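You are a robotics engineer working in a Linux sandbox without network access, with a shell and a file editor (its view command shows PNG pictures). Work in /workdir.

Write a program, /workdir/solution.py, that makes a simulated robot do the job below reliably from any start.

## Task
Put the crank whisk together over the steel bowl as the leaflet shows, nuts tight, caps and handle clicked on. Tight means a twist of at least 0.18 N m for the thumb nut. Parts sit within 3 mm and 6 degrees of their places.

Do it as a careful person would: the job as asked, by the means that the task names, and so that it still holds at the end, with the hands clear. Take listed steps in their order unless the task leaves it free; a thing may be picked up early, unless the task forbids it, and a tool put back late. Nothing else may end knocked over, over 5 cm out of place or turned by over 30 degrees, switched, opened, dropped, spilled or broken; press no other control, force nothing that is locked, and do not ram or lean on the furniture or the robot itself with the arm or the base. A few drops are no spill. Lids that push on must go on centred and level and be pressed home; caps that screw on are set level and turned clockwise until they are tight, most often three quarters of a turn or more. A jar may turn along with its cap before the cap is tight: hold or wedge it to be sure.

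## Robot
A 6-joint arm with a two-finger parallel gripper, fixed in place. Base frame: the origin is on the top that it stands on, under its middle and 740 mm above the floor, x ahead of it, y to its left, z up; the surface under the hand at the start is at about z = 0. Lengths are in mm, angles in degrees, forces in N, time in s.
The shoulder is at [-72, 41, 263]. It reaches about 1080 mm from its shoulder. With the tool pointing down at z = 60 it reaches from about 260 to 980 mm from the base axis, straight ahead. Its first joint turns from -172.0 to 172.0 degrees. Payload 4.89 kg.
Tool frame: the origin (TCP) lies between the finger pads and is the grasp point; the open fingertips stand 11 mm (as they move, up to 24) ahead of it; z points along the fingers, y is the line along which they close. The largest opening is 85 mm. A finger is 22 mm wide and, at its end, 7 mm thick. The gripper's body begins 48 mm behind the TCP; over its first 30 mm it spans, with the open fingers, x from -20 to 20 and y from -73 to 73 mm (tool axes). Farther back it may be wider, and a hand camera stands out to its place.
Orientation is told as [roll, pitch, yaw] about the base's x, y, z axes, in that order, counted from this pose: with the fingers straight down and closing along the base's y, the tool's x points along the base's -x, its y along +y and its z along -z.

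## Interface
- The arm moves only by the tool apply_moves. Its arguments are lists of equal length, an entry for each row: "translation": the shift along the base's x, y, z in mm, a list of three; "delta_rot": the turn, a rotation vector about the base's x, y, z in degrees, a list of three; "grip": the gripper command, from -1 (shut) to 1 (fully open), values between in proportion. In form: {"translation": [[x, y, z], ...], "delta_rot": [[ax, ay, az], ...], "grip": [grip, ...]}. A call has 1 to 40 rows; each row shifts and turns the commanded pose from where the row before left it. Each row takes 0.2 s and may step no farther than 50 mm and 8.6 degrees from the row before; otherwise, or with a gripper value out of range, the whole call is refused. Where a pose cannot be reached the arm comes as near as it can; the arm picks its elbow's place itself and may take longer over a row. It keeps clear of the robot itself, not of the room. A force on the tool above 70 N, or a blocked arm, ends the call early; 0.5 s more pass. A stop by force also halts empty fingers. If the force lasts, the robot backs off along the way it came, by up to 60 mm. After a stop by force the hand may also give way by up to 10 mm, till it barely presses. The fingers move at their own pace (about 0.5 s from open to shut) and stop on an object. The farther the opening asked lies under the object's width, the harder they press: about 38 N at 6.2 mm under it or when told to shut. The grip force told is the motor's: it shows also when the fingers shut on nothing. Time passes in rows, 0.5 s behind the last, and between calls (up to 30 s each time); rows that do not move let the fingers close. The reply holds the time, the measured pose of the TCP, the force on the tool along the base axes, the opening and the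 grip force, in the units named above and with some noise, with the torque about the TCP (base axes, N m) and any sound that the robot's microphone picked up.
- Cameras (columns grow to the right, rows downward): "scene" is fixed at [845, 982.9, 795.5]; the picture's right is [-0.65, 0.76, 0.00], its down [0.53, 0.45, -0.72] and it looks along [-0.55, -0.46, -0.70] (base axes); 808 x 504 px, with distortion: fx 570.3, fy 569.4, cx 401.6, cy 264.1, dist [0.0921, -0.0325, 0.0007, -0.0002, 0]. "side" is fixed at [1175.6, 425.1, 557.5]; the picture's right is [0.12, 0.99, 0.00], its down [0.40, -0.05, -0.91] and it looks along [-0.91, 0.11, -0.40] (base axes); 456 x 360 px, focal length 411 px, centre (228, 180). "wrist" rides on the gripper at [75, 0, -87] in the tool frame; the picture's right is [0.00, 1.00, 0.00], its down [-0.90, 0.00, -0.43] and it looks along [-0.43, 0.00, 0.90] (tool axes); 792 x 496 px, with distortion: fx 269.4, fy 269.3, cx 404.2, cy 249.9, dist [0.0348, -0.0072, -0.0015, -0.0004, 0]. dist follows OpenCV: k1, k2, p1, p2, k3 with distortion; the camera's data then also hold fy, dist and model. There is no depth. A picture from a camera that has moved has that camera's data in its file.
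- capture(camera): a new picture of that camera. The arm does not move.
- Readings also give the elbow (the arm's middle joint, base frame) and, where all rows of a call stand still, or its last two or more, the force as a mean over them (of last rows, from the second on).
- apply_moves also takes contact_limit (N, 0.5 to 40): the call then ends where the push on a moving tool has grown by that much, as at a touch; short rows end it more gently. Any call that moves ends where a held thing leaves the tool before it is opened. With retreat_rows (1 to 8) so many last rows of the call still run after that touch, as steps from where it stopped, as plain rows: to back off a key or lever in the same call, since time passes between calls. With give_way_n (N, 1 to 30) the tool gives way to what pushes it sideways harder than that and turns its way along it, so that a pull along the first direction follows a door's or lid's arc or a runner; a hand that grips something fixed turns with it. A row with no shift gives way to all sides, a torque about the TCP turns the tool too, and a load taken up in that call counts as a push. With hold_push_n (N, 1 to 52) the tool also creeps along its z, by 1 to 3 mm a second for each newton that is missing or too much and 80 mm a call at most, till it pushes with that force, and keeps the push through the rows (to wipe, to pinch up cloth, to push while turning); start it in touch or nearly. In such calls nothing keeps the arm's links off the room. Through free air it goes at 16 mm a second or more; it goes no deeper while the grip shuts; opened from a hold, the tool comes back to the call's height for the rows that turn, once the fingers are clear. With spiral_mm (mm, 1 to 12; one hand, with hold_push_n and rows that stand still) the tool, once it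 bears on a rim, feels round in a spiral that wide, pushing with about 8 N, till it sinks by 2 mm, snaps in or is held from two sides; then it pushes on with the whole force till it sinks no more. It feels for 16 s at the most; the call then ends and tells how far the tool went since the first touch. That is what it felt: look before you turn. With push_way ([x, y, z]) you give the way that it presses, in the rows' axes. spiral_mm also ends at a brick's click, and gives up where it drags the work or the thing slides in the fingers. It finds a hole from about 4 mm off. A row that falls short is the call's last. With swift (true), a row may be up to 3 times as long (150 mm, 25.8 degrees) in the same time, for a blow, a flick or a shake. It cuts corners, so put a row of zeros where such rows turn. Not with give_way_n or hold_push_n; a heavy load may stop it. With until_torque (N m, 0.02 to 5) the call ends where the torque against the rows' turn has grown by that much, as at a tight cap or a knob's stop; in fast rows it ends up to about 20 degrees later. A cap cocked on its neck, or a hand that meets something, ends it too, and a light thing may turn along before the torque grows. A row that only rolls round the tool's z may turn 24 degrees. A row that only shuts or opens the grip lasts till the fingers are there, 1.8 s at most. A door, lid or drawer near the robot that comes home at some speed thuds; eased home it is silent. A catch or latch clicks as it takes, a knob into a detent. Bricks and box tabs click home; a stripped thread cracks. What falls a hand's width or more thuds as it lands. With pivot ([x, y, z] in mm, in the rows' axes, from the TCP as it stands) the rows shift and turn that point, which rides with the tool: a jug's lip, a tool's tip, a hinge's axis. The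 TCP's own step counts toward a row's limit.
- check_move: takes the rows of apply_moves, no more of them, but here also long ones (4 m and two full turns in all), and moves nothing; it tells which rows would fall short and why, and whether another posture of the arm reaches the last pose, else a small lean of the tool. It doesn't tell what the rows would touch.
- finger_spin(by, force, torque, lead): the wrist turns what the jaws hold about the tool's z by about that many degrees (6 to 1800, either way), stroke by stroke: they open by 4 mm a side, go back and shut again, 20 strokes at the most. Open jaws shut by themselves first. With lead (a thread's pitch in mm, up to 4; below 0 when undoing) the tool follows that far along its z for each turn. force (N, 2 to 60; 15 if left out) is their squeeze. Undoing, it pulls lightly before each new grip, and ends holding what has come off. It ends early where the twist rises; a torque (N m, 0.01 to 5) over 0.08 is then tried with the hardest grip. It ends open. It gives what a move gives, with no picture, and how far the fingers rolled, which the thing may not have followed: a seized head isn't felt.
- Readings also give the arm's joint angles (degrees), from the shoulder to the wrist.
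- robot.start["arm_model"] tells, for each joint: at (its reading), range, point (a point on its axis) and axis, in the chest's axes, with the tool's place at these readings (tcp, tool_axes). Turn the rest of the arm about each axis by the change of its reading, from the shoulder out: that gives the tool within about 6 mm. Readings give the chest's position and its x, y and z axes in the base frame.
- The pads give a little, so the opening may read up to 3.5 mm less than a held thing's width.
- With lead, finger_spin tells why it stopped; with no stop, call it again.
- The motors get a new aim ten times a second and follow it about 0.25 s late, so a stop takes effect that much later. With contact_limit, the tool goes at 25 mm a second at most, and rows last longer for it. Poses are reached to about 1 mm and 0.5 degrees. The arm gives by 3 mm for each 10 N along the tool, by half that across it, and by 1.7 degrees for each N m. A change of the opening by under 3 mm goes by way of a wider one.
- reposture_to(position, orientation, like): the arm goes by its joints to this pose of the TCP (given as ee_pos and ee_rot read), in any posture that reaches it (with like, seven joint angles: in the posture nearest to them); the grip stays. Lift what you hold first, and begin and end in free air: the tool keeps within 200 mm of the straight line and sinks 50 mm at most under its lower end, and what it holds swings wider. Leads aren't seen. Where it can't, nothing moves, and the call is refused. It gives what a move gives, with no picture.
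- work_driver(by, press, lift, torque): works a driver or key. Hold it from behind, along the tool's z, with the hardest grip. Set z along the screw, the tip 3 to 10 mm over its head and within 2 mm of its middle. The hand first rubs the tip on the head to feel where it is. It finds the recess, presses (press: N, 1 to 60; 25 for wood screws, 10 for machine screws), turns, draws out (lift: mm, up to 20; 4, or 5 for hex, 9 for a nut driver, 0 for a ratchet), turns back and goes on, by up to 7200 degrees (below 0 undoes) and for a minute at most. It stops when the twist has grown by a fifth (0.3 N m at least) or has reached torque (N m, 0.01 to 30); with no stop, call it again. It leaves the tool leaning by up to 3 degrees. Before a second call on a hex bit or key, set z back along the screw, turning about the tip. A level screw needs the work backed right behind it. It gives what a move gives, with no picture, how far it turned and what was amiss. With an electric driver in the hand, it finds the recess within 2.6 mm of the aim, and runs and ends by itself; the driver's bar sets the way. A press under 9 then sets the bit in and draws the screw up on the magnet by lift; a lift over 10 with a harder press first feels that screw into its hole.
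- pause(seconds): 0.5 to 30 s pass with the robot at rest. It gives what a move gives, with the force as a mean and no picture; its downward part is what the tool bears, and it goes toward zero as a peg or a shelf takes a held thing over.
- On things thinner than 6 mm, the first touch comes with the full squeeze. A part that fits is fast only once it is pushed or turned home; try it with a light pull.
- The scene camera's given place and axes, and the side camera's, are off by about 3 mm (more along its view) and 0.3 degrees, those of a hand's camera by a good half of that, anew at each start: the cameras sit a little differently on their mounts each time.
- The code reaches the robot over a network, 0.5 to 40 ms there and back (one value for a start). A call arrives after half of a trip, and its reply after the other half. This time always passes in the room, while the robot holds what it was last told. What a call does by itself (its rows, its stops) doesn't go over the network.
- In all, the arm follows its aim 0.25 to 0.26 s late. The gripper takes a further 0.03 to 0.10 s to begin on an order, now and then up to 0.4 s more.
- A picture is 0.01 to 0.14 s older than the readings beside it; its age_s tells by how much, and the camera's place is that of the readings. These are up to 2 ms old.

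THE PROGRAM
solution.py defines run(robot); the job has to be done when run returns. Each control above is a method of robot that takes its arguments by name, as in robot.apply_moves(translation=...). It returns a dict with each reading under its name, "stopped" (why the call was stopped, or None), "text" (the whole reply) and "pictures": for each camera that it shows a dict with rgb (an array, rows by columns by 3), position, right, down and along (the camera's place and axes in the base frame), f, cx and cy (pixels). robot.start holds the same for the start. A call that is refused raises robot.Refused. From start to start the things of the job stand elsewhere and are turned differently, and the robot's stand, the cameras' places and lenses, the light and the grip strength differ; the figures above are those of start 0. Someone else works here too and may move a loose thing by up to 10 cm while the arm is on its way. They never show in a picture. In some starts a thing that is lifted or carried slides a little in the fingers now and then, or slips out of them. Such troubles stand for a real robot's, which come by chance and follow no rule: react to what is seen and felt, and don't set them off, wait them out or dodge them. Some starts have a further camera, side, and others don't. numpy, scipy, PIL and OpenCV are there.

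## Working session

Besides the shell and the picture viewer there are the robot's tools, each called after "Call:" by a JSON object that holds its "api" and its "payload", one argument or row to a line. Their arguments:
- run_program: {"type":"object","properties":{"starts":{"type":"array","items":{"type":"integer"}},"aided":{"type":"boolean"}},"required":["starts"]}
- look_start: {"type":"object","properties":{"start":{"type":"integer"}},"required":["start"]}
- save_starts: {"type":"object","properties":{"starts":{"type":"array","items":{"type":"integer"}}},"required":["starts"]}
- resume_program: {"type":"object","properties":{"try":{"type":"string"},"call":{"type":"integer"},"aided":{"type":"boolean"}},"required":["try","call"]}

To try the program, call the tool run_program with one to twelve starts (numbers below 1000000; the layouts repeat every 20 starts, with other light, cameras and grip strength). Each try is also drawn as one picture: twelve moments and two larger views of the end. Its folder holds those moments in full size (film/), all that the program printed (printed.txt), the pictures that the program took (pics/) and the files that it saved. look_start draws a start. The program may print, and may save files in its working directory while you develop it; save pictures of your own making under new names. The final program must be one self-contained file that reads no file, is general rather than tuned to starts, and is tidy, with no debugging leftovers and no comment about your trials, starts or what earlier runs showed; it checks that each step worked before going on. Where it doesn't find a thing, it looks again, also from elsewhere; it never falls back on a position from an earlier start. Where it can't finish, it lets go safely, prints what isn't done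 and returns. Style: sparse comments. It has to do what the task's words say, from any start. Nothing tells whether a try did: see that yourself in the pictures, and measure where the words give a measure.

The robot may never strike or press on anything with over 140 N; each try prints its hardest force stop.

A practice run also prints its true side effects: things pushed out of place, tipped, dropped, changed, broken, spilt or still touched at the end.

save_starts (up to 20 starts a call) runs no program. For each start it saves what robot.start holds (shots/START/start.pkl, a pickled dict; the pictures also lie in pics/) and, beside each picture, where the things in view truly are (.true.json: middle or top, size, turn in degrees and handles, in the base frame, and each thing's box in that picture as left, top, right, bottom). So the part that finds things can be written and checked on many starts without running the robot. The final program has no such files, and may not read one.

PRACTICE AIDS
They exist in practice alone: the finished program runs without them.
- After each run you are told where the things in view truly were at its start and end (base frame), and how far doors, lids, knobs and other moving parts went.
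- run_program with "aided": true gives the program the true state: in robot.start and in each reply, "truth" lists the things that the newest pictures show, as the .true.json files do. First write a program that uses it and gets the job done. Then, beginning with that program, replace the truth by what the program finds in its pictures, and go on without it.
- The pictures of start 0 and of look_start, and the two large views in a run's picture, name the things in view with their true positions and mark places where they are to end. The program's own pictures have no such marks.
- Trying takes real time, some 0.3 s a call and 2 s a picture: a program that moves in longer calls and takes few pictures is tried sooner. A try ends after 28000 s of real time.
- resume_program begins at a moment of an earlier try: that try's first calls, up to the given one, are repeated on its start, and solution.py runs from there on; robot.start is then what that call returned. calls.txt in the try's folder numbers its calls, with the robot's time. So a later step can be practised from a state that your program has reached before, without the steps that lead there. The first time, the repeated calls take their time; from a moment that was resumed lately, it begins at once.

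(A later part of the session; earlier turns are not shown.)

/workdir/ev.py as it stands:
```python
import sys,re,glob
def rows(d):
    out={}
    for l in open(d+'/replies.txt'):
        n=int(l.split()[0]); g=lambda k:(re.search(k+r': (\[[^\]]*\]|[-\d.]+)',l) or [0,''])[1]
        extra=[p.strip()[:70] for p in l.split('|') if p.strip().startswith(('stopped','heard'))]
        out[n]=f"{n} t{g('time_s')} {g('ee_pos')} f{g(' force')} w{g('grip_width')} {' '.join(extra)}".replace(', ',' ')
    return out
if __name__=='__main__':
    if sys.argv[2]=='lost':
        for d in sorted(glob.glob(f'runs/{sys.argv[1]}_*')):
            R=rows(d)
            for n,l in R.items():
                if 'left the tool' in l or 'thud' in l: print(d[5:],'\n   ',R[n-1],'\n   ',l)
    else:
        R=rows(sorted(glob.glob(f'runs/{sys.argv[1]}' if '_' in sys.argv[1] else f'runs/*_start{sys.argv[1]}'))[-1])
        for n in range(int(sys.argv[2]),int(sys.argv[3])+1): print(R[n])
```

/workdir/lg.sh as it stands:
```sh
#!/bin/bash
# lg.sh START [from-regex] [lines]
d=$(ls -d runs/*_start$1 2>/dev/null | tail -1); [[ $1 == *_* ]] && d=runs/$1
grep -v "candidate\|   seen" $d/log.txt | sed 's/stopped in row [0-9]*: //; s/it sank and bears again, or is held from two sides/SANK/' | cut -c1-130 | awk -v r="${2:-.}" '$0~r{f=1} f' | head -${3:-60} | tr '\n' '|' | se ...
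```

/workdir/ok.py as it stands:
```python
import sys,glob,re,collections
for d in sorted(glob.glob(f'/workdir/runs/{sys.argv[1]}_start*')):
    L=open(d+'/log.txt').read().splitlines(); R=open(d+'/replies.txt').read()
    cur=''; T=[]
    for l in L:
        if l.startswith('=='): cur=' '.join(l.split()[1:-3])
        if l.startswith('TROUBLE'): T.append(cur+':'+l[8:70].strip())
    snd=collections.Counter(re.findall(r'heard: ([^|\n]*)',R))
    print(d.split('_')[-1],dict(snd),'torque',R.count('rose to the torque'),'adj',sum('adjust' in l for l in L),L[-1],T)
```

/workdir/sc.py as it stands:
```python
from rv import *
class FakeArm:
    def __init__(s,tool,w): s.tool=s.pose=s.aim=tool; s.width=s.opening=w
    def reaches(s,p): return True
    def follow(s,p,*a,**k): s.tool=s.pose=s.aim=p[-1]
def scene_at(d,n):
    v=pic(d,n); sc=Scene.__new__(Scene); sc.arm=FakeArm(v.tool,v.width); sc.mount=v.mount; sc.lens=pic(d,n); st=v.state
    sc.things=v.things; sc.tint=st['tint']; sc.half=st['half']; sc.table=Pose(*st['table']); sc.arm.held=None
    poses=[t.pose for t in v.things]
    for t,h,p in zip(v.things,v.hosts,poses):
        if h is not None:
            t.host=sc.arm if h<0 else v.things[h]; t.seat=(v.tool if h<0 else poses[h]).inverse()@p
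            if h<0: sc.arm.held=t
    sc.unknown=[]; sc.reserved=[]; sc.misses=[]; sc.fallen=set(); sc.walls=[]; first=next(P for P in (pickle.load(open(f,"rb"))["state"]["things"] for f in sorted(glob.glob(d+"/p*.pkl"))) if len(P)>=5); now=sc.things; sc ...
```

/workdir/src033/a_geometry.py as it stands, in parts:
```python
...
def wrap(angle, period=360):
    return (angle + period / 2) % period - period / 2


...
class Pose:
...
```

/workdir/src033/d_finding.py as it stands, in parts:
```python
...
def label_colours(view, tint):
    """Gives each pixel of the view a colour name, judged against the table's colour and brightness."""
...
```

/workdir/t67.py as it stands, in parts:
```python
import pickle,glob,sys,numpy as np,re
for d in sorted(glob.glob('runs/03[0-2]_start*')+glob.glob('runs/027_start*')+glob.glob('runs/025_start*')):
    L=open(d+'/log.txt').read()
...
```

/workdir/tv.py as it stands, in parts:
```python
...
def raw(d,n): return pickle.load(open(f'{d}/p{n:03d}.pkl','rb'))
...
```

Call:
{"api": "run_program", "payload": {
  "starts": [50,51,52,53,54,55,56,57,58,59]
}}

```text
start 50: the program ran to its end; ended at 1311 s after 605 calls; force stops 0; side effects: none; picture: runs/033_start50/film.png
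truly, at the start (base frame, mm): whisk stand middle [362.0, 124.0, 79.0], turned 0.0 degrees; bowl ring middle [353.0, -62.0, 6.0], turned -117.0 degrees; footed steel bowl middle [-27.0, 273.0, 52.0], turned -71.0 degrees; gear bridge middle [383.0, 290.0, 37.0], turned 180.0 degrees; spacer middle [791.0, 114.0, 20.0], turned 121.0 degrees; wire whisk middle [804.0, 214.0, 22.0], turned -85.0 degrees; small gear middle [872.0, 161.0, 9.0], turned -65.0 degrees; spacer middle [576.0, 194.0, 20.0], turned -97.0 degrees; wire whisk middle [709.0, 7.0, 22.0], turned 150.0 degrees; small gear middle [761.0, -152.0, 9.0], turned 164.0 degrees; crank gear middle [780.0, 432.0, 32.0], turned -22.0 degrees; sugar funnel middle [785.0, 305.0, 116.0], turned 0.0 degrees; thumb nut middle [534.0, -26.0, 8.0], turned 153.0 degrees; spindle cap middle [464.0, -2.0, 7.0], turned -142.0 degrees; thumb nut middle [471.0, -87.0, 8.0], turned -96.0 degrees; spindle cap middle [897.0, 47.0, 7.0], turned 57.0 degrees
truly, at the end (base frame, mm): whisk stand middle [398.0, 124.0, 79.0], turned 1.0 degrees; bowl ring middle [399.0, 124.0, 24.0], turned -56.0 degrees; footed steel bowl middle [399.0, 125.0, 70.0], turned -148.0 degrees; gear bridge middle [397.0, 152.0, 169.0], turned 1.0 degrees; spacer middle [525.0, 126.0, 113.0], turned 132.0 degrees; wire whisk middle [440.0, 126.0, 111.0], turned -180.0 degrees; small gear middle [440.0, 126.0, 158.0], turned -65.0 degrees; spacer middle [270.0, 123.0, 113.0], turned -76.0 degrees; wire whisk middle [356.0, 124.0, 111.0], turned 55.0 degrees; small gear middle [356.0, 124.0, 158.0], turned -175.0 degrees; crank gear middle [413.0, 124.0, 181.0], turned 1.0 degrees; sugar funnel middle [397.0, 188.0, 148.0], turned 71.0 degrees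; thumb nut middle [526.0, 126.0, 153.0], turned 133.0 degrees; spindle cap middle [440.0, 126.0, 175.0], turned -80.0 degrees; thumb nut middle [270.0, 123.0, 153.0], turned -81.0 degrees; spindle cap middle [356.0, 124.0, 175.0], turned 68.0 degrees

start 51: the program ran to its end; ended at 1374 s after 647 calls; force stops 0; side effects: none; picture: runs/033_start51/film.png
truly, at the start (base frame, mm): whisk stand middle [295.0, -345.0, 79.0], turned -90.0 degrees; bowl ring middle [248.0, -65.0, 6.0], turned -66.0 degrees; footed steel bowl middle [450.0, 30.0, 52.0], turned 91.0 degrees; gear bridge middle [444.0, -294.0, 37.0], turned -92.0 degrees; spacer middle [335.0, -605.0, 20.0], turned 98.0 degrees; wire whisk middle [187.0, -521.0, 22.0], turned 29.0 degrees; small gear middle [17.0, -647.0, 9.0], turned 17.0 degrees; spacer middle [284.0, -877.0, 20.0], turned 76.0 degrees; wire whisk middle [373.0, -775.0, 22.0], turned -66.0 degrees; small gear middle [192.0, -640.0, 9.0], turned -151.0 degrees; crank gear middle [376.0, -691.0, 32.0], turned 111.0 degrees; sugar funnel middle [480.0, -716.0, 116.0], turned -93.0 degrees; thumb nut middle [182.0, -263.0, 8.0], turned -124.0 degrees; spindle cap middle [145.0, -628.0, 7.0], turned 49.0 degrees; thumb nut middle [256.0, -696.0, 8.0], turned -68.0 degrees; spindle cap middle [346.0, -547.0, 7.0], turned -180.0 degrees
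truly, at the end (base frame, mm): whisk stand middle [295.0, -345.0, 79.0], turned -90.0 degrees; bowl ring middle [295.0, -345.0, 24.0], turned -176.0 degrees; footed steel bowl middle [294.0, -345.0, 70.0], turned 14.0 degrees; gear bridge middle [323.0, -345.0, 169.0], turned -90.0 degrees; spacer middle [295.0, -473.0, 113.0], turned 87.0 degrees; wire whisk middle [295.0, -302.0, 111.0], turned 102.0 degrees; small gear middle [295.0, -302.0, 158.0], turned 29.0 degrees; spacer middle [294.0, -216.0, 113.0], turned 5.0 degrees; wire whisk middle [295.0, -387.0, 111.0], turned 30.0 degrees; small gear middle [295.0, -387.0, 158.0], turned 149.0 degrees; crank gear middle [295.0, -360.0, 181.0], turned -90.0 degrees; sugar funnel middle [359.0, -344.0, 148.0], turned -32.0 degrees; thumb nut middle [294.0, -217.0, 153.0], turned 152.0 degrees; spindle cap middle [295.0, -302.0, 175.0], turned 59.0 degrees; thumb nut middle [295.0, -473.0, 153.0], turned -88.0 degrees; spindle cap middle [295.0, -387.0, 175.0], turned -150.0 degrees

start 52: the program ran to its end; ended at 1470 s after 648 calls; force stops 0; side effects: none; picture: runs/033_start52/film.png
truly, at the start (base frame, mm): whisk stand middle [311.0, 138.0, 79.0], turned -97.0 degrees; bowl ring middle [120.0, 203.0, 6.0], turned -19.0 degrees; footed steel bowl middle [70.0, 416.0, 52.0], turned -17.0 degrees; gear bridge middle [390.0, 395.0, 37.0], turned 8.0 degrees; spacer middle [939.0, 174.0, 20.0], turned -158.0 degrees; wire whisk middle [674.0, 484.0, 22.0], turned -64.0 degrees; small gear middle [772.0, 16.0, 9.0], turned 172.0 degrees; spacer middle [514.0, 193.0, 20.0], turned 76.0 degrees; wire whisk middle [648.0, 79.0, 22.0], turned 9.0 degrees; small gear middle [919.0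, 383.0, 9.0], turned -170.0 degrees; crank gear middle [501.0, 83.0, 32.0], turned -150.0 degrees; sugar funnel middle [821.0, 401.0, 116.0], turned -4.0 degrees; thumb nut middle [465.0, 211.0, 8.0], turned 178.0 degrees; spindle cap middle [727.0, 315.0, 7.0], turned -29.0 degrees; thumb nut middle [785.0, 177.0, 8.0], turned 76.0 degrees; spindle cap middle [806.0, 310.0, 7.0], turned 50.0 degrees
truly, at the end (base frame, mm): whisk stand middle [309.0, 138.0, 79.0], turned -97.0 degrees; bowl ring middle [309.0, 138.0, 24.0], turned -90.0 degrees; footed steel bowl middle [309.0, 137.0, 70.0], turned -142.0 degrees; gear bridge middle [336.0, 135.0, 169.0], turned -97.0 degrees; spacer middle [325.0, 265.0, 113.0], turned -105.0 degrees; wire whisk middle [304.0, 97.0, 111.0], turned -29.0 degrees; small gear middle [314.0, 181.0, 158.0], turned -105.0 degrees; spacer middle [293.0, 11.0, 113.0], turned 20.0 degrees; wire whisk middle [314.0, 181.0, 111.0], turned -47.0 degrees; small gear middle [304.0, 97.0, 158.0], turned 153.0 degrees; crank gear middle [307.0, 124.0, 181.0], turned -98.0 degrees; sugar funnel middle [372.0, 131.0, 148.0], turned -30.0 degrees; thumb nut middle [293.0, 11.0, 153.0], turned -117.0 degrees; spindle cap middle [314.0, 181.0, 175.0], turned 164.0 degrees; thumb nut middle [325.0, 265.0, 153.0], turned 93.0 degrees; spindle cap middle [304.0, 97.0, 175.0], turned -136.0 degrees

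start 53: the program ran to its end; ended at 1227 s after 502 calls; force stops 0; side effects: cw whisk0 on the floor; picture: runs/033_start53/film.png
truly, at the start (base frame, mm): whisk stand middle [176.0, 599.0, 79.0], turned -6.0 degrees; bowl ring middle [115.0, 777.0, 6.0], turned -67.0 degrees; footed steel bowl middle [445.0, 836.0, 52.0], turned -89.0 degrees; gear bridge middle [455.0, 562.0, 37.0], turned -84.0 degrees; spacer middle [486.0, 367.0, 20.0], turned 172.0 degrees; wire whisk middle [570.0, 257.0, 22.0], turned 111.0 degrees; small gear middle [192.0, 83.0, 9.0], turned 170.0 degrees; spacer middle [262.0, 123.0, 20.0], turned -172.0 degrees; wire whisk middle [364.0, 21.0, 22.0], turned -93.0 degrees; small gear middle [121.0, 321.0, 9.0], turned 88.0 degrees; crank gear middle [273.0, 430.0, 32.0], turned 87.0 degrees; sugar funnel middle [466.0, 115.0, 116.0], turned -87.0 degrees; thumb nut middle [227.0, 262.0, 8.0], turned 85.0 degrees; spindle cap middle [316.0, 177.0, 7.0], turned -139.0 degrees; thumb nut middle [542.0, 199.0, 8.0], turned 88.0 degrees; spindle cap middle [167.0, 237.0, 7.0], turned 47.0 degrees
truly, at the end (base frame, mm): whisk stand middle [176.0, 598.0, 79.0], turned -6.0 degrees; bowl ring middle [177.0, 598.0, 24.0], turned -83.0 degrees; footed steel bowl middle [177.0, 598.0, 70.0], turned -135.0 degrees; gear bridge middle [180.0, 626.0, 169.0], turned -6.0 degrees; spacer middle [303.0, 585.0, 113.0], turned 116.0 degrees; wire whisk middle [755.0, -285.0, -718.0], turned 158.0 degrees; small gear middle [192.0, 83.0, 9.0], turned 170.0 degrees; spacer middle [49.0, 612.0, 113.0], turned -158.0 degrees; wire whisk middle [134.0, 602.0, 111.0], turned 20.0 degrees; small gear middle [121.0,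 321.0, 9.0], turned 88.0 degrees; crank gear middle [273.0, 430.0, 32.0], turned 87.0 degrees; sugar funnel middle [606.0, 149.0, 116.0], turned -41.0 degrees; thumb nut middle [304.0, 585.0, 153.0], turned 92.0 degrees; spindle cap middle [316.0, 177.0, 7.0], turned -139.0 degrees; thumb nut middle [49.0, 611.0, 153.0], turned 176.0 degrees; spindle cap middle [167.0, 237.0, 7.0], turned 47.0 degrees
Stopped, as the whisk is not to be found. Not built in: whisk, gear, gear, cap, cap, funnel, crank, handle, blue cap.

start 54: the program ran to its end; ended at 1331 s after 657 calls; force stops 0; side effects: none; picture: runs/033_start54/film.png
truly, at the start (base frame, mm): whisk stand middle [439.0, 125.0, 79.0], turned 0.0 degrees; bowl ring middle [282.0, -59.0, 6.0], turned 64.0 degrees; footed steel bowl middle [65.0, 273.0, 52.0], turned 125.0 degrees; gear bridge middle [404.0, 292.0, 37.0], turned 174.0 degrees; spacer middle [732.0, 484.0, 20.0], turned 96.0 degrees; wire whisk middle [915.0, 136.0, 22.0], turned 17.0 degrees; small gear middle [970.0, 270.0, 9.0], turned -55.0 degrees; spacer middle [608.0, -93.0, 20.0], turned 97.0 degrees; wire whisk middle [645.0, -12.0, 22.0], turned -158.0 degrees; small gear middle [758.0, 159.0, 9.0], turned 101.0 degrees; crank gear middle [828.0, -100.0, 32.0], turned 108.0 degrees; sugar funnel middle [835.0, 300.0, 116.0], turned 1.0 degrees; thumb nut middle [701.0, 148.0, 8.0], turned -44.0 degrees; spindle cap middle [436.0, -31.0, 7.0], turned -30.0 degrees; thumb nut middle [696.0, 210.0, 8.0], turned -140.0 degrees; spindle cap middle [860.0, 63.0, 7.0], turned -82.0 degrees
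truly, at the end (base frame, mm): whisk stand middle [438.0, 125.0, 79.0], turned 0.0 degrees; bowl ring middle [438.0, 125.0, 24.0], turned 122.0 degrees; footed steel bowl middle [437.0, 125.0, 70.0], turned 83.0 degrees; gear bridge middle [438.0, 152.0, 170.0], turned 0.0 degrees; spacer middle [566.0, 124.0, 113.0], turned -65.0 degrees; wire whisk middle [480.0, 125.0, 111.0], turned -85.0 degrees; small gear middle [481.0, 125.0, 158.0], turned -85.0 degrees; spacer middle [310.0, 124.0, 113.0], turned 58.0 degrees; wire whisk middle [396.0, 125.0, 111.0], turned -174.0 degrees; small gear middle [396.0, 124.0, 158.0], turned 58.0 degrees; crank gear middle [453.0, 125.0, 181.0], turned 2.0 degrees; sugar funnel middle [438.0, 188.0, 149.0], turned 70.0 degrees; thumb nut middle [310.0, 125.0, 153.0], turned -117.0 degrees; spindle cap middle [480.0, 125.0, 175.0], turned -120.0 degrees; thumb nut middle [566.0, 125.0, 153.0], turned -87.0 degrees; spindle cap middle [396.0, 125.0, 175.0], turned -71.0 degrees

start 55: the program ran to its end; ended at 1507 s after 719 calls; force stops 0; side effects: none; picture: runs/033_start55/film.png
truly, at the start (base frame, mm): whisk stand middle [142.0, -324.0, 79.0], turned -166.0 degrees; bowl ring middle [211.0, -76.0, 6.0], turned -80.0 degrees; footed steel bowl middle [478.0, -17.0, 52.0], turned 173.0 degrees; gear bridge middle [447.0, -330.0, 37.0], turned -98.0 degrees; spacer middle [27.0, -616.0, 20.0], turned -123.0 degrees; wire whisk middle [311.0, -721.0, 22.0], turned -175.0 degrees; small gear middle [46.0, -497.0, 9.0], turned 39.0 degrees; spacer middle [109.0, -730.0, 20.0], turned 174.0 degrees; wire whisk middle [257.0, -843.0, 22.0], turned -5.0 degrees; small gear middle [83.0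, -574.0, 9.0], turned -94.0 degrees; crank gear middle [44.0, -768.0, 32.0], turned 99.0 degrees; sugar funnel middle [437.0, -765.0, 116.0], turned -107.0 degrees; thumb nut middle [286.0, -488.0, 8.0], turned 87.0 degrees; spindle cap middle [254.0, -558.0, 7.0], turned -145.0 degrees; thumb nut middle [224.0, -704.0, 8.0], turned -140.0 degrees; spindle cap middle [302.0, -571.0, 7.0], turned 109.0 degrees
truly, at the end (base frame, mm): whisk stand middle [263.0, -294.0, 79.0], turned -169.0 degrees; bowl ring middle [263.0, -293.0, 24.0], turned -130.0 degrees; footed steel bowl middle [263.0, -295.0, 70.0], turned 62.0 degrees; gear bridge middle [268.0, -322.0, 169.0], turned -169.0 degrees; spacer middle [138.0, -320.0, 113.0], turned 154.0 degrees; wire whisk middle [304.0, -287.0, 111.0], turned -178.0 degrees; small gear middle [221.0, -303.0, 158.0], turned -31.0 degrees; spacer middle [389.0, -269.0, 113.0], turned -76.0 degrees; wire whisk middle [221.0, -303.0, 111.0], turned 162.0 degrees; small gear middle [304.0, -286.0, 158.0], turned -11.0 degrees; crank gear middle [248.0, -297.0, 181.0], turned -169.0 degrees; sugar funnel middle [275.0, -357.0, 148.0], turned -116.0 degrees; thumb nut middle [388.0, -269.0, 153.0], turned 33.0 degrees; spindle cap middle [221.0, -303.0, 175.0], turned 146.0 degrees; thumb nut middle [138.0, -320.0, 153.0], turned 121.0 degrees; spindle cap middle [304.0, -286.0, 175.0], turned 119.0 degrees

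start 56: the program ran to its end; ended at 1546 s after 709 calls; force stops 0; side effects: none; picture: runs/033_start56/film.png
truly, at the start (base frame, mm): whisk stand middle [3.0, 405.0, 79.0], turned 46.0 degrees; bowl ring middle [-175.0, 185.0, 6.0], turned 15.0 degrees; footed steel bowl middle [-432.0, 329.0, 52.0], turned -36.0 degrees; gear bridge middle [-140.0, 478.0, 37.0], turned 48.0 degrees; spacer middle [418.0, 521.0, 20.0], turned 138.0 degrees; wire whisk middle [98.0, 656.0, 62.0], turned -160.0 degrees; small gear middle [226.0, 477.0, 9.0], turned -139.0 degrees; spacer middle [353.0, 509.0, 20.0], turned -35.0 degrees; wire whisk middle [307.0, 772.0, 22.0], turned 134.0 degrees; small gear middle [138.0, 931.0, 9.0], turned 81.0 degrees; crank gear middle [27.0, 855.0, 32.0], turned 139.0 degrees; sugar funnel middle [162.0, 806.0, 116.0], turned 45.0 degrees; thumb nut middle [270.0, 447.0, 8.0], turned -14.0 degrees; spindle cap middle [319.0, 600.0, 7.0], turned -173.0 degrees; thumb nut middle [171.0, 357.0, 8.0], turned 13.0 degrees; spindle cap middle [412.0, 657.0, 7.0], turned -80.0 degrees
truly, at the end (base frame, mm): whisk stand middle [52.0, 468.0, 79.0], turned 62.0 degrees; bowl ring middle [52.0, 467.0, 24.0], turned -5.0 degrees; footed steel bowl middle [52.0, 468.0, 70.0], turned -95.0 degrees; gear bridge middle [28.0, 481.0, 169.0], turned 62.0 degrees; spacer middle [-7.0, 355.0, 113.0], turned -174.0 degrees; wire whisk middle [33.0, 431.0, 111.0], turned 31.0 degrees; small gear middle [33.0, 431.0, 158.0], turned 78.0 degrees; spacer middle [112.0, 582.0, 113.0], turned -6.0 degrees; wire whisk middle [72.0, 506.0, 111.0], turned -167.0 degrees; small gear middle [72.0, 506.0, 158.0], turned 60.0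 degrees; crank gear middle [59.0, 482.0, 181.0], turned 63.0 degrees; sugar funnel middle [-4.0, 499.0, 148.0], turned 112.0 degrees; thumb nut middle [-7.0, 355.0, 153.0], turned -106.0 degrees; spindle cap middle [33.0, 431.0, 175.0], turned -159.0 degrees; thumb nut middle [112.0, 582.0, 153.0], turned -37.0 degrees; spindle cap middle [72.0, 506.0, 175.0], turned -64.0 degrees

start 57: the program ran to its end; ended at 1823 s after 919 calls; force stops 0; side effects: none; picture: runs/033_start57/film.png
truly, at the start (base frame, mm): whisk stand middle [427.0, 236.0, 79.0], turned 1.0 degrees; bowl ring middle [158.0, 190.0, 6.0], turned -16.0 degrees; footed steel bowl middle [89.0, 396.0, 52.0], turned -8.0 degrees; gear bridge middle [433.0, 424.0, 37.0], turned 0.0 degrees; spacer middle [629.0, -9.0, 20.0], turned -95.0 degrees; wire whisk middle [809.0, 342.0, 26.0], turned 133.0 degrees; small gear middle [827.0, -57.0, 9.0], turned -98.0 degrees; spacer middle [930.0, 368.0, 20.0], turned 125.0 degrees; wire whisk middle [683.0, -62.0, 23.0], turned 123.0 degrees; small gear middle [663.0, 148.0, 9.0], turned 103.0 degrees; crank gear middle [828.0, 152.0, 32.0], turned -134.0 degrees; sugar funnel middle [822.0, 412.0, 116.0], turned 1.0 degrees; thumb nut middle [743.0, 215.0, 8.0], turned 156.0 degrees; spindle cap middle [698.0, -2.0, 7.0], turned 103.0 degrees; thumb nut middle [678.0, 294.0, 8.0], turned 106.0 degrees; spindle cap middle [842.0, 321.0, 7.0], turned -180.0 degrees
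truly, at the end (base frame, mm): whisk stand middle [426.0, 235.0, 79.0], turned 1.0 degrees; bowl ring middle [427.0, 236.0, 24.0], turned -76.0 degrees; footed steel bowl middle [426.0, 236.0, 70.0], turned -55.0 degrees; gear bridge middle [426.0, 263.0, 170.0], turned 1.0 degrees; spacer middle [298.0, 233.0, 113.0], turned -35.0 degrees; wire whisk middle [468.0, 237.0, 111.0], turned 158.0 degrees; small gear middle [468.0, 237.0, 158.0], turned -95.0 degrees; spacer middle [554.0, 238.0, 113.0], turned 26.0 degrees; wire whisk middle [385.0, 234.0, 111.0], turned 168.0 degrees; small gear middle [385.0, 234.0, 158.0], turned 95.0 degrees; crank gear middle [441.0, 236.0, 181.0], turned 2.0 degrees; sugar funnel middle [425.0, 299.0, 149.0], turned 159.0 degrees; thumb nut middle [298.0, 232.0, 153.0], turned 124.0 degrees; spindle cap middle [385.0, 234.0, 175.0], turned 175.0 degrees; thumb nut middle [554.0, 238.0, 153.0], turned 30.0 degrees; spindle cap middle [468.0, 237.0, 175.0], turned 101.0 degrees

start 58: the program ran to its end; ended at 1622 s after 777 calls; force stops 0; side effects: none; picture: runs/033_start58/film.png
truly, at the start (base frame, mm): whisk stand middle [455.0, 59.0, 79.0], turned 70.0 degrees; bowl ring middle [164.0, 252.0, 6.0], turned 14.0 degrees; footed steel bowl middle [71.0, 500.0, 52.0], turned -32.0 degrees; gear bridge middle [412.0, 409.0, 37.0], turned 2.0 degrees; spacer middle [506.0, 285.0, 20.0], turned -18.0 degrees; wire whisk middle [864.0, 190.0, 22.0], turned -8.0 degrees; small gear middle [908.0, 162.0, 9.0], turned -127.0 degrees; spacer middle [963.0, 237.0, 20.0], turned -164.0 degrees; wire whisk middle [826.0, 232.0, 22.0], turned 175.0 degrees; small gear middle [660.0, 145.0, 9.0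], turned -101.0 degrees; crank gear middle [731.0, 11.0, 32.0], turned -106.0 degrees; sugar funnel middle [855.0, 414.0, 116.0], turned 3.0 degrees; thumb nut middle [902.0, 252.0, 8.0], turned 149.0 degrees; spindle cap middle [776.0, 245.0, 7.0], turned 135.0 degrees; thumb nut middle [836.0, 77.0, 8.0], turned 8.0 degrees; spindle cap middle [549.0, 266.0, 7.0], turned 171.0 degrees
truly, at the end (base frame, mm): whisk stand middle [454.0, 60.0, 79.0], turned 70.0 degrees; bowl ring middle [452.0, 60.0, 24.0], turned -38.0 degrees; footed steel bowl middle [453.0, 60.0, 70.0], turned -106.0 degrees; gear bridge middle [480.0, 50.0, 170.0], turned -109.0 degrees; spacer middle [497.0, 181.0, 113.0], turned 46.0 degrees; wire whisk middle [468.0, 98.0, 111.0], turned -67.0 degrees; small gear middle [469.0, 98.0, 158.0], turned -66.0 degrees; spacer middle [411.0, -61.0, 113.0], turned 144.0 degrees; wire whisk middle [440.0, 19.0, 111.0], turned 157.0 degrees; small gear middle [440.0, 19.0, 158.0], turned 24.0 degrees; crank gear middle [449.0, 44.0, 182.0], turned -107.0 degrees; sugar funnel middle [514.0, 38.0, 149.0], turned -36.0 degrees; thumb nut middle [411.0, -61.0, 153.0], turned 74.0 degrees; spindle cap middle [468.0, 98.0, 175.0], turned 175.0 degrees; thumb nut middle [497.0, 180.0, 153.0], turned -56.0 degrees; spindle cap middle [440.0, 19.0, 175.0], turned -68.0 degrees

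start 59: the program ran to its end; ended at 1614 s after 757 calls; force stops 0; side effects: none; picture: runs/033_start59/film.png
truly, at the start (base frame, mm): whisk stand middle [427.0, 86.0, 79.0], turned 18.0 degrees; bowl ring middle [167.0, 203.0, 6.0], turned 20.0 degrees; footed steel bowl middle [151.0, 428.0, 52.0], turned -1.0 degrees; gear bridge middle [514.0, 332.0, 37.0], turned -178.0 degrees; spacer middle [793.0, 113.0, 20.0], turned 23.0 degrees; wire whisk middle [910.0, 361.0, 22.0], turned -64.0 degrees; small gear middle [806.0, 601.0, 9.0], turned -93.0 degrees; spacer middle [663.0, 231.0, 20.0], turned 143.0 degrees; wire whisk middle [778.0, 279.0, 22.0], turned 18.0 degrees; small gear middle [730.0, 94.0, 9.0], turned -51.0 degrees; crank gear middle [962.0, 133.0, 32.0], turned 24.0 degrees; sugar funnel middle [835.0, 455.0, 116.0], turned 0.0 degrees; thumb nut middle [723.0, 621.0, 8.0], turned 167.0 degrees; spindle cap middle [700.0, 298.0, 7.0], turned -76.0 degrees; thumb nut middle [639.0, 164.0, 8.0], turned 70.0 degrees; spindle cap middle [829.0, 332.0, 7.0], turned 157.0 degrees
truly, at the end (base frame, mm): whisk stand middle [445.0, 94.0, 79.0], turned 18.0 degrees; bowl ring middle [445.0, 94.0, 24.0], turned -81.0 degrees; footed steel bowl middle [445.0, 93.0, 70.0], turned -83.0 degrees; gear bridge middle [454.0, 68.0, 170.0], turned -162.0 degrees; spacer middle [324.0, 53.0, 113.0], turned 11.0 degrees; wire whisk middle [486.0, 107.0, 111.0], turned -114.0 degrees; small gear middle [405.0, 80.0, 158.0], turned -109.0 degrees; spacer middle [567.0, 134.0, 113.0], turned 119.0 degrees; wire whisk middle [405.0, 80.0, 111.0], turned 0.0 degrees; small gear middle [486.0, 107.0, 158.0], turned -43.0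 degrees; crank gear middle [432.0, 88.0, 181.0], turned -160.0 degrees; sugar funnel middle [466.0, 33.0, 149.0], turned 28.0 degrees; thumb nut middle [324.0, 53.0, 153.0], turned 83.0 degrees; spindle cap middle [486.0, 107.0, 175.0], turned -88.0 degrees; thumb nut middle [567.0, 134.0, 153.0], turned 72.0 degrees; spindle cap middle [405.0, 80.0, 175.0], turned 106.0 degrees
```

```bash
cd /workdir; python3 ok.py 033 | cut -c1-500; ./lg.sh 033_start53 "^== whisk" 200 | cut -c1-2500
```

```text
start50 {'snap': 4} torque 2 adj 4 END 1309.30 217.71 299 MB []
start51 {'snap': 4} torque 2 adj 4 END 1372.10 217.07 296 MB ['spacer:the grasp missed']
start52 {'snap': 4} torque 2 adj 4    way 4.76 []
start53 {'thud, thud': 1} torque 2 adj 2 END 1195.80 412.43 384 MB ['whisk:it is not where it was', 'whisk:the grasp missed']
start54 {'snap': 4} torque 2 adj 5 END 1329.30 187.74 295 MB []
start55 {'snap': 4} torque 2 adj 5 END 1505.20 229.43 306 MB ['whisk:the arm stopped on its way (it fell short)', 'whisk:the arm stopped on its way (it fell short)']
start56 {'snap': 4} torque 2 adj 5 END 1544.10 287.37 301 MB ['bowl:the bowl sits askew']
start57 {'snap': 4, 'thud ': 1} torque 2 adj 5 END 1821.30 357.96 298 MB ['spacer:the spacer slipped out of the fingers', 'funnel:the funnel slipped out of the fingers', 'funnel:it is not where it was', 'funnel:it is not where it was', 'funnel:it is not where it was', 'funnel:it is not where it was', 'funnel:it is not where it was', 'funnel:the grasp missed', 'funnel:the arm stopped on its way (it fell short)']
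start58 {'snap': 4} torque 2 adj 5 END 1619.70 276.21 299 MB ['bowl:the bowl slipped out of the fingers', 'bowl:it is not where it was', 'bridge:it is not where it was', 'handle:it is not where it was', 'handle:it is not where it was']
start59 {'snap': 4} torque 2 adj 4 END 1612.10 268.45 299 MB ['bowl:the bowl slipped out of the fingers', 'bowl:the bowl slipped out of the fingers', 'bowl:the grasp missed', 'gear:the gear slipped out of the fingers']
== whisk 0 754.60 90.95|pic 65|pic 66|pic 67|measure bridge [0.1 -0.8 0] [0 0 0.1] 0.91 3|plan whisk 85 75 9 27 7.21 ([0 0 70.0])|pic 68|confirm [332.5 23.8 24.6] [1.2 -0.5 0] 0.66|width 8.90 9|pic 69|held [-0.6 0 0.1] 0.70|pic 70|in hand 0.37 0.70|at [-0.2 -0.4 59.0] [-0.4 -0.2 -0.3]|at [0.3 0 21.8] [0.7 -0.2 -0.2]|at [0.3 0.3 3.8] [0.7 -0.6 0]|at [0.3 0 -2.2] [0.1 -0.1 5.1]|at [0.3 0 -2.2] [0.6 0.5 5.3]|pic 71|share -1
== whisk 0 818.50 96.90|plan whisk 85 90 7 25 16.60 ([-7.0 -12.1 12.0] [-7.0 -12.1 70.0])|pic 72|confirm [600.5 270.6 24.6] [-0.6 -0.6 0] 0.64|width 8.90 7|pic 73|held [-2.9 0 -0.3] 0.47|way 2.06|pic 74|in hand 0.76 0.44|! call 205 None heard: thud, thud|pic 75|confirm [531.1 -205.1 24.6] [0 0 0] 0.18|pic 76|pic 77|pic 78|gone ()|whisk 88.06 23.82 0.09 0.08|whisk 77.12 32.56 0.18 0.18|whisk 88.06 23.82 0.09 0.08|whisk 77.12 32.56 0.18 0.18|whisk 88.06 23.82 0.09 0.08|whisk 77.12 32.56 0.18 0.18|TROUBLE it is not where it was 
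== whisk 1 870 116.38|pic 79|pic 80|pic 81|pic 82|gone ()|pic 83|pic 84|pic 85|pic 86|pic 87|pic 88|pic 89|pic 90|whisk 82.88 23.47 0.11 0.11|whisk 82.88 23.47 0.11 0.11|whisk 82.88 23.47 0.11 0.11|whisk 82.88 23.47 0.11 0.11|whisk 82.88 23.47 0.11 0.11|plan whisk 129 90 50 68 23.32 ([0 25.0 4.0] [0 25.0 70.0])|pic 91|confirm [479.1 307.1 22.0] [0 0 0] 0|width 9.90 50|TROUBLE the grasp missed 
== whisk 2 1003.30 197.17|pic 92|pic 93|pic 94|gone ()|pic 95|pic 96|pic 97|pic 98|gone ((funnel 0))|pic 99|pic 100|pic 101|pic 102|pic 103|pic 104|pic 105|pic 106|whisk 80.92 21.62 0.24 0.25|whisk 81.96 23.73 0.17 0.16|whisk 80.92 21.62 0.24 0.25|whisk 81.96 23.73 0.17 0.16|whisk 80.92 21.62 0.24 0.25|whisk 81.96 23.73 0.17 0.16|whisk 80.92 21.62 0.24 0.25|whisk 81.96 23.73 0.17 0.16|whisk 80.92 21.62 0.24 0.25|whisk 81.96 23.73 0.17 0.16|pic 107|pic 108|pic 109|pic 110|gone ()|pic 111|pic 112|pic 113|pic 114|pic 115|pic 116|pic 117|pic 118|whisk 82.92 34.30 0.19 0.16|whisk 125.36 21.74 0.25 0.24|whisk 133.79 19.33 0.21 0.20|whisk 82.81 21.96 0.20 0.23|whisk 87.60 16.45 0.34 0.25|whisk 82.92 34.30 0.19 0.16|whisk 125.36 21.74 0.25 0.24|whisk 133.79 19.33 0.21 0.20|whisk 82.81 21.96 0.20 0.23|whisk 87.60 16.45 0.34 0.25|whisk 82.92 34.30 0.19 0.16|whisk 125.36 21.74 0.25 0.24|whisk 133.79 19.33 0.21 0.20|whisk 82.81 21.96 0.20 0.23|whisk 87.60 16.45 0.34 0.25|whisk 82.92 34.30 0.19 0.16|whisk 125.36 21.74 0.25 0.24|whisk 133.79 19.33 0.21 0.20|whisk 82.81 21.96 0.20 0.23|whisk 87.60 16.45 0.34 0.25|whisk 82.92 34.30 0.19 0.16|whisk 125.36 21.74 0.25 0.24|whisk 133.79 19.33 0.21 0.20|whisk 82.81 21.96 0.20 0.23|whisk 87.60 16.45 0.34 0.25|STOPPED Traceback (most recent call last):|File "solution.py", line 2221, in run|job.assemble()|~~~~~~~~~~~~^^|File "solution.py", line 1780, in assemble|whisks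 = [self.install("whisk", bridge, Pose([side * SPINDLE, 0, 12])) for side in (-1, 1)]|~~~~~~~~~~~~^^^^^^^^^^^^^^^^^^^^^^^^^^^^^^^^^^^^^^^^^^^^^^^^|File "solution.py", line 1804, in install|thing = self.fetch(kind, host.pose @ seat)|File "solution.py", line 1897, in fetch|plan, direct = self.next_move(self.scene.loose(kind), goal, moved)|~~~~~~~~~~~~~~~~^^^^^^|File "solution.py", line 1436, in loose|raise Missing(f"the {kind} is not to be found")|<run_path>.Missing: the whisk is not to be found||END 1195.80 412.43 384 MB|
```

View /workdir/runs/033_start53/film.png

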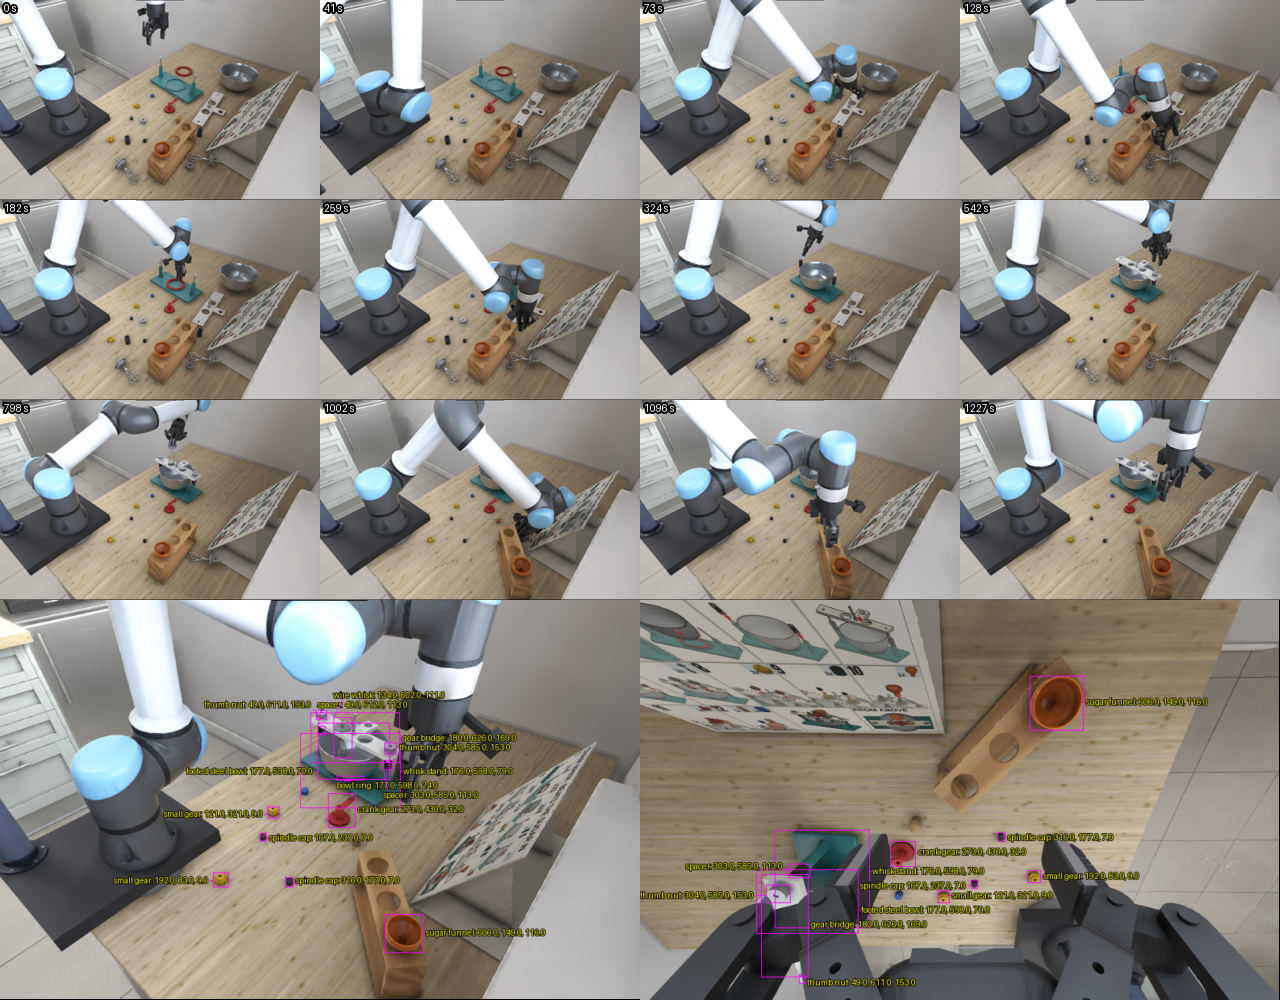

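```bash
cd /workdir; python3 - <<'E'
from tv import *
for d in sorted(glob.glob('runs/03[0-3]_start*')+glob.glob('runs/025_start*'),key=lambda d:int(d.split('start')[1])%20):
    st=raw(d,10)['state']; T=Pose(*st['table']); h=st['half']
    print(d[5:].replace('_start',':'),T.p[:2].round(),np.sort(2*h).round(),round(wrap(T.yaw,90)),end=' | ' )
    if int(d.split('start')[1])%20==13: print('<<<<')
E
python3 rv.py 033_start53 3 0.6 - 1 2 3 4 72 73 74 75 76
```

```text
030:20 [ 66. 513.] [ 885. 1387.] -45 | 031:40 [ 48. 493.] [ 895. 1345.] 45 | 025:0 [ 42. 493.] [ 877. 1352.] -45 | 031:41 [384. 325.] [ 861. 1344.] 0 | 032:1 [386. 317.] [ 873. 1338.] 0 | 025:1 [386. 319.] [ 876. 1338.] 0 | 031:42 [505. -46.] [ 868. 1347.] -45 | 032:2 [506. -40.] [ 868. 1351.] -45 | 025:2 [506. -41.] [ 868. 1353.] -45 | 031:43 [516. -54.] [ 865. 1377.] -45 | 032:3 [512. -68.] [ 882. 1382.] -44 | 030:24 [500. -36.] [ 868. 1364.] -44 | 032:4 [501. -53.] [ 889. 1353.] -45 | 031:44 [494. -40.] [ 886. 1345.] 45 | 031:45 [ 508. -117.] [ 865. 1354.] -45 | 032:5 [ 506. -115.] [ 862. 1341.] 45 | 031:46 [ 501. -129.] [ 887. 1362.] 45 | 032:6 [ 510. -117.] [ 863. 1339.] -45 | 031:47 [ 507. -115.] [ 874. 1349.] -45 | 030:27 [ 502. -120.] [ 880. 1336.] -45 | 032:7 [ 501. -119.] [ 868. 1352.] -45 | 025:7 [ 500. -118.] [ 868. 1355.] -45 | 031:48 [437. 321.] [ 867. 1326.] 0 | 031:49 [431. 169.] [ 863. 1349.] 1 | 032:9 [560. 179.] [ 858. 1610.] 0 | 030:30 [391. 177.] [ 869. 1336.] 0 | 033:50 [387. 170.] [ 874. 1342.] 0 | 025:10 [386. 173.] [ 867. 1356.] 0 | 033:51 [ 310. -348.] [ 891. 1344.] 0 | 030:31 [ 321. -345.] [ 864. 1346.] 0 | 025:11 [ 318. -352.] [ 876. 1356.] 0 | 030:32 [389. 274.] [ 871. 1354.] 0 | 033:52 [388. 262.] [ 894. 1338.] 0 | 033:53 [329. 394.] [ 855. 1578.] 0 | <<<<
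025:13 [336. 516.] [ 861. 1341.] 0 | <<<<
033:54 [443. 178.] [ 847. 1332.] 1 | 030:34 [441. 181.] [ 852. 1338.] 0 | 030:35 [ 317. -394.] [ 861. 1351.] 0 | 033:55 [ 318. -424.] [ 867. 1401.] 0 | 030:36 [-10. 433.] [ 882. 1358.] -44 | 033:56 [-29. 436.] [ 867. 1353.] -45 | 025:16 [-28. 429.] [ 862. 1348.] -45 | 033:57 [443. 271.] [ 866. 1331.] 0 | 025:17 [440. 274.] [ 863. 1331.] 0 | 033:58 [439. 264.] [ 879. 1341.] 0 | 025:18 [441. 276.] [ 862. 1340.] 0 | 030:39 [570. 324.] [ 869. 1596.] 0 | 033:59 [439. 326.] [ 865. 1337.] 0 | 
```

View /workdir/v/a.png

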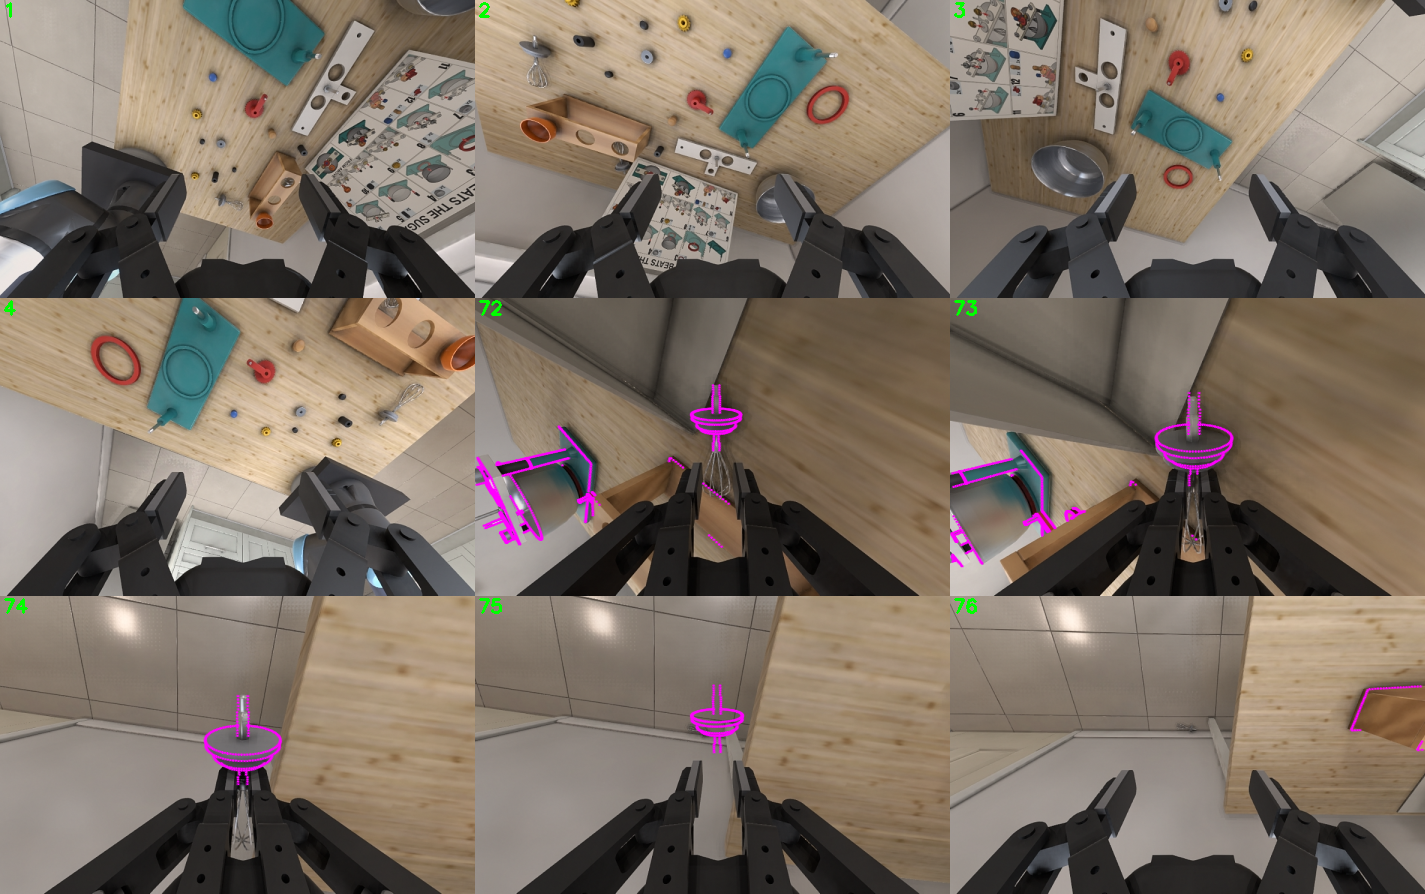

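```bash
cd /workdir; awk '/== whisk 1/{f=1} /== whisk 2/{f=0} f' runs/033_start53/log.txt | grep candidate | sort -u | sort -k9 | cut -c13- | paste - - - ; cat > t72.py <<'E'
from tv import *
def views_of(d):
    V=[pic(d,n) for n in (1,2,3,4)]; tint=raw(d,5)['state']['tint']
    F=sorted(glob.glob(d+'/pics/*'))
    return [label_colours(v,tint) for v in V],F
if __name__=='__main__':
    print(views_of('runs/033_start53')[1][:14])
E
python3 t72.py; python3 ev.py 033_start53 228 262 | cut -c1-150
```

```text
whisk [-72.0 176.5 95.0] 18.00 0.34 0.15	whisk [-78.0 170.5 64.2] 55.00 0.36 0.13	whisk [102.4 687.8 64.2] 55.00 0.42 0.31
whisk [108.0 698.5 95.0] 18.00 0.35 0.24	whisk [294.0 563.5 42.6] 85.00 0.34 0.14	whisk [438.0 266.5 64.2] 55.00 0.31 0.17
whisk [441.0 254.5 24.6] 85.00 0.33 0.11	whisk [479.1 307.1 22.0] 129.00 0.43 0.57	whisk [729.0 269.5 95.0] 18.00 0.34 0.10
whisk [738.0 122.5 95.0] 18.00 0.31 0.06	whisk [747.0 698.5 64.2] 55.00 0.31 0.07	whisk [78.0 674.5 42.6] 85.00 0.33 0.24
whisk [99.0 686.5 64.2] 55.00 0.38 0.19		
['runs/033_start53/pics/000_scene.json', 'runs/033_start53/pics/000_scene.png', 'runs/033_start53/pics/000_side.json', 'runs/033_start53/pics/000_side.png', 'runs/033_start53/pics/000_wrist.json', 'runs/033_start53/pics/000_wrist.png', 'runs/033_start53/pics/004_wrist.json', 'runs/033_start53/pics/004_wrist.png', 'runs/033_start53/pics/008_wrist.json', 'runs/033_start53/pics/008_wrist.png', 'runs/033_start53/pics/011_wrist.json', 'runs/033_start53/pics/011_wrist.png', 'runs/033_start53/pics/015_wrist.json', 'runs/033_start53/pics/015_wrist.png']
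228 t1009.9 [415.2 256.7 241.5] f[0.7 0.3 -0.2] w85.2 
229 t1014.8 [539.3 267.8 240.2] f[0.4 0.7 1.2] w85.2 
230 t1018.4 [350.6 434.6 212.5] f[0.4 -0.5 -0.2] w85.2 
231 t1026.6 [213.4 453.8 421.9] f[-1.1 0.9 0.2] w85.2 
232 t1030.3 [213.9 454.1 420.3] f[0.3 0.7 0.4] w85.2 
233 t1033.8 [213.1 454.9 419.6] f[-0.5 0.4 0.2] w85.2 
234 t1037.5 [214.2 455.3 419.8] f[0.0 -0.1 -0.2] w85.2 
235 t1063.8 [390.5 -383.6 227.4] f[0.7 -0.2 -0.1] w85.2 
236 t1067.0 [533.5 -141.6 259.7] f[0.4 0.1 0.1] w85.2 
237 t1070.4 [261.9 -279.7 258.5] f[0.1 0.3 0.6] w85.2 
238 t1073.7 [173.9 -348.2 227.9] f[-0.2 0.7 -0.5] w85.2 
239 t1078.1 [432.4 -43.0 229.3] f[0.9 0.0 0.7] w85.2 
240 t1081.7 [388.9 -241.6 260.5] f[0.7 -0.1 -0.8] w85.2 
241 t1090.1 [376.1 793.3 260.0] f[0.1 -0.1 -0.6] w85.2 
242 t1095.7 [535.9 144.1 259.0] f[-0.5 0.3 0.4] w85.2 
243 t1129.9 [214.1 456.7 420.7] f[0.6 -0.4 0.2] w85.2 
244 t1133.5 [213.6 455.0 420.5] f[0.8 1.1 0.2] w85.2 
245 t1137.1 [213.8 454.3 419.1] f[0.2 -1.0 0.0] w85.2 
246 t1140.7 [212.5 455.6 420.5] f[-0.1 0.9 0.8] w85.2 
247 t1165.6 [390.5 -383.6 228.8] f[-0.6 0.2 0.9] w85.2 
248 t1168.7 [534.9 -142.9 260.2] f[0.4 0.1 0.0] w85.2 
249 t1171.9 [260.6 -278.6 260.3] f[0.0 0.4 0.1] w85.2 
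250 t1174.8 [173.0 -347.0 229.5] f[0.5 0.6 -0.4] w85.2 
251 t1179.3 [527.3 -0.3 229.6] f[0.1 0.2 0.4] w85.2 
252 t1183.2 [259.7 -240.7 260.6] f[-0.1 -0.2 -0.6] w85.2 
253 t1191.7 [479.1 693.5 229.3] f[0.3 0.8 0.3] w85.2 
254 t1195.8 [540.3 260.2 261.0] f[-0.1 -0.6 0.0] w85.2 
255 t1227.4 [538.9 260.0 351.1] f[0.3 -0.1 0.6] w85.2 Traceback (most recent call last):
  File "/workdir/ev.py", line 17, in <module>
    for n in range(int(sys.argv[2]),int(sys.argv[3])+1): print(R[n])
                                                               ~^^^
KeyError: 256
```

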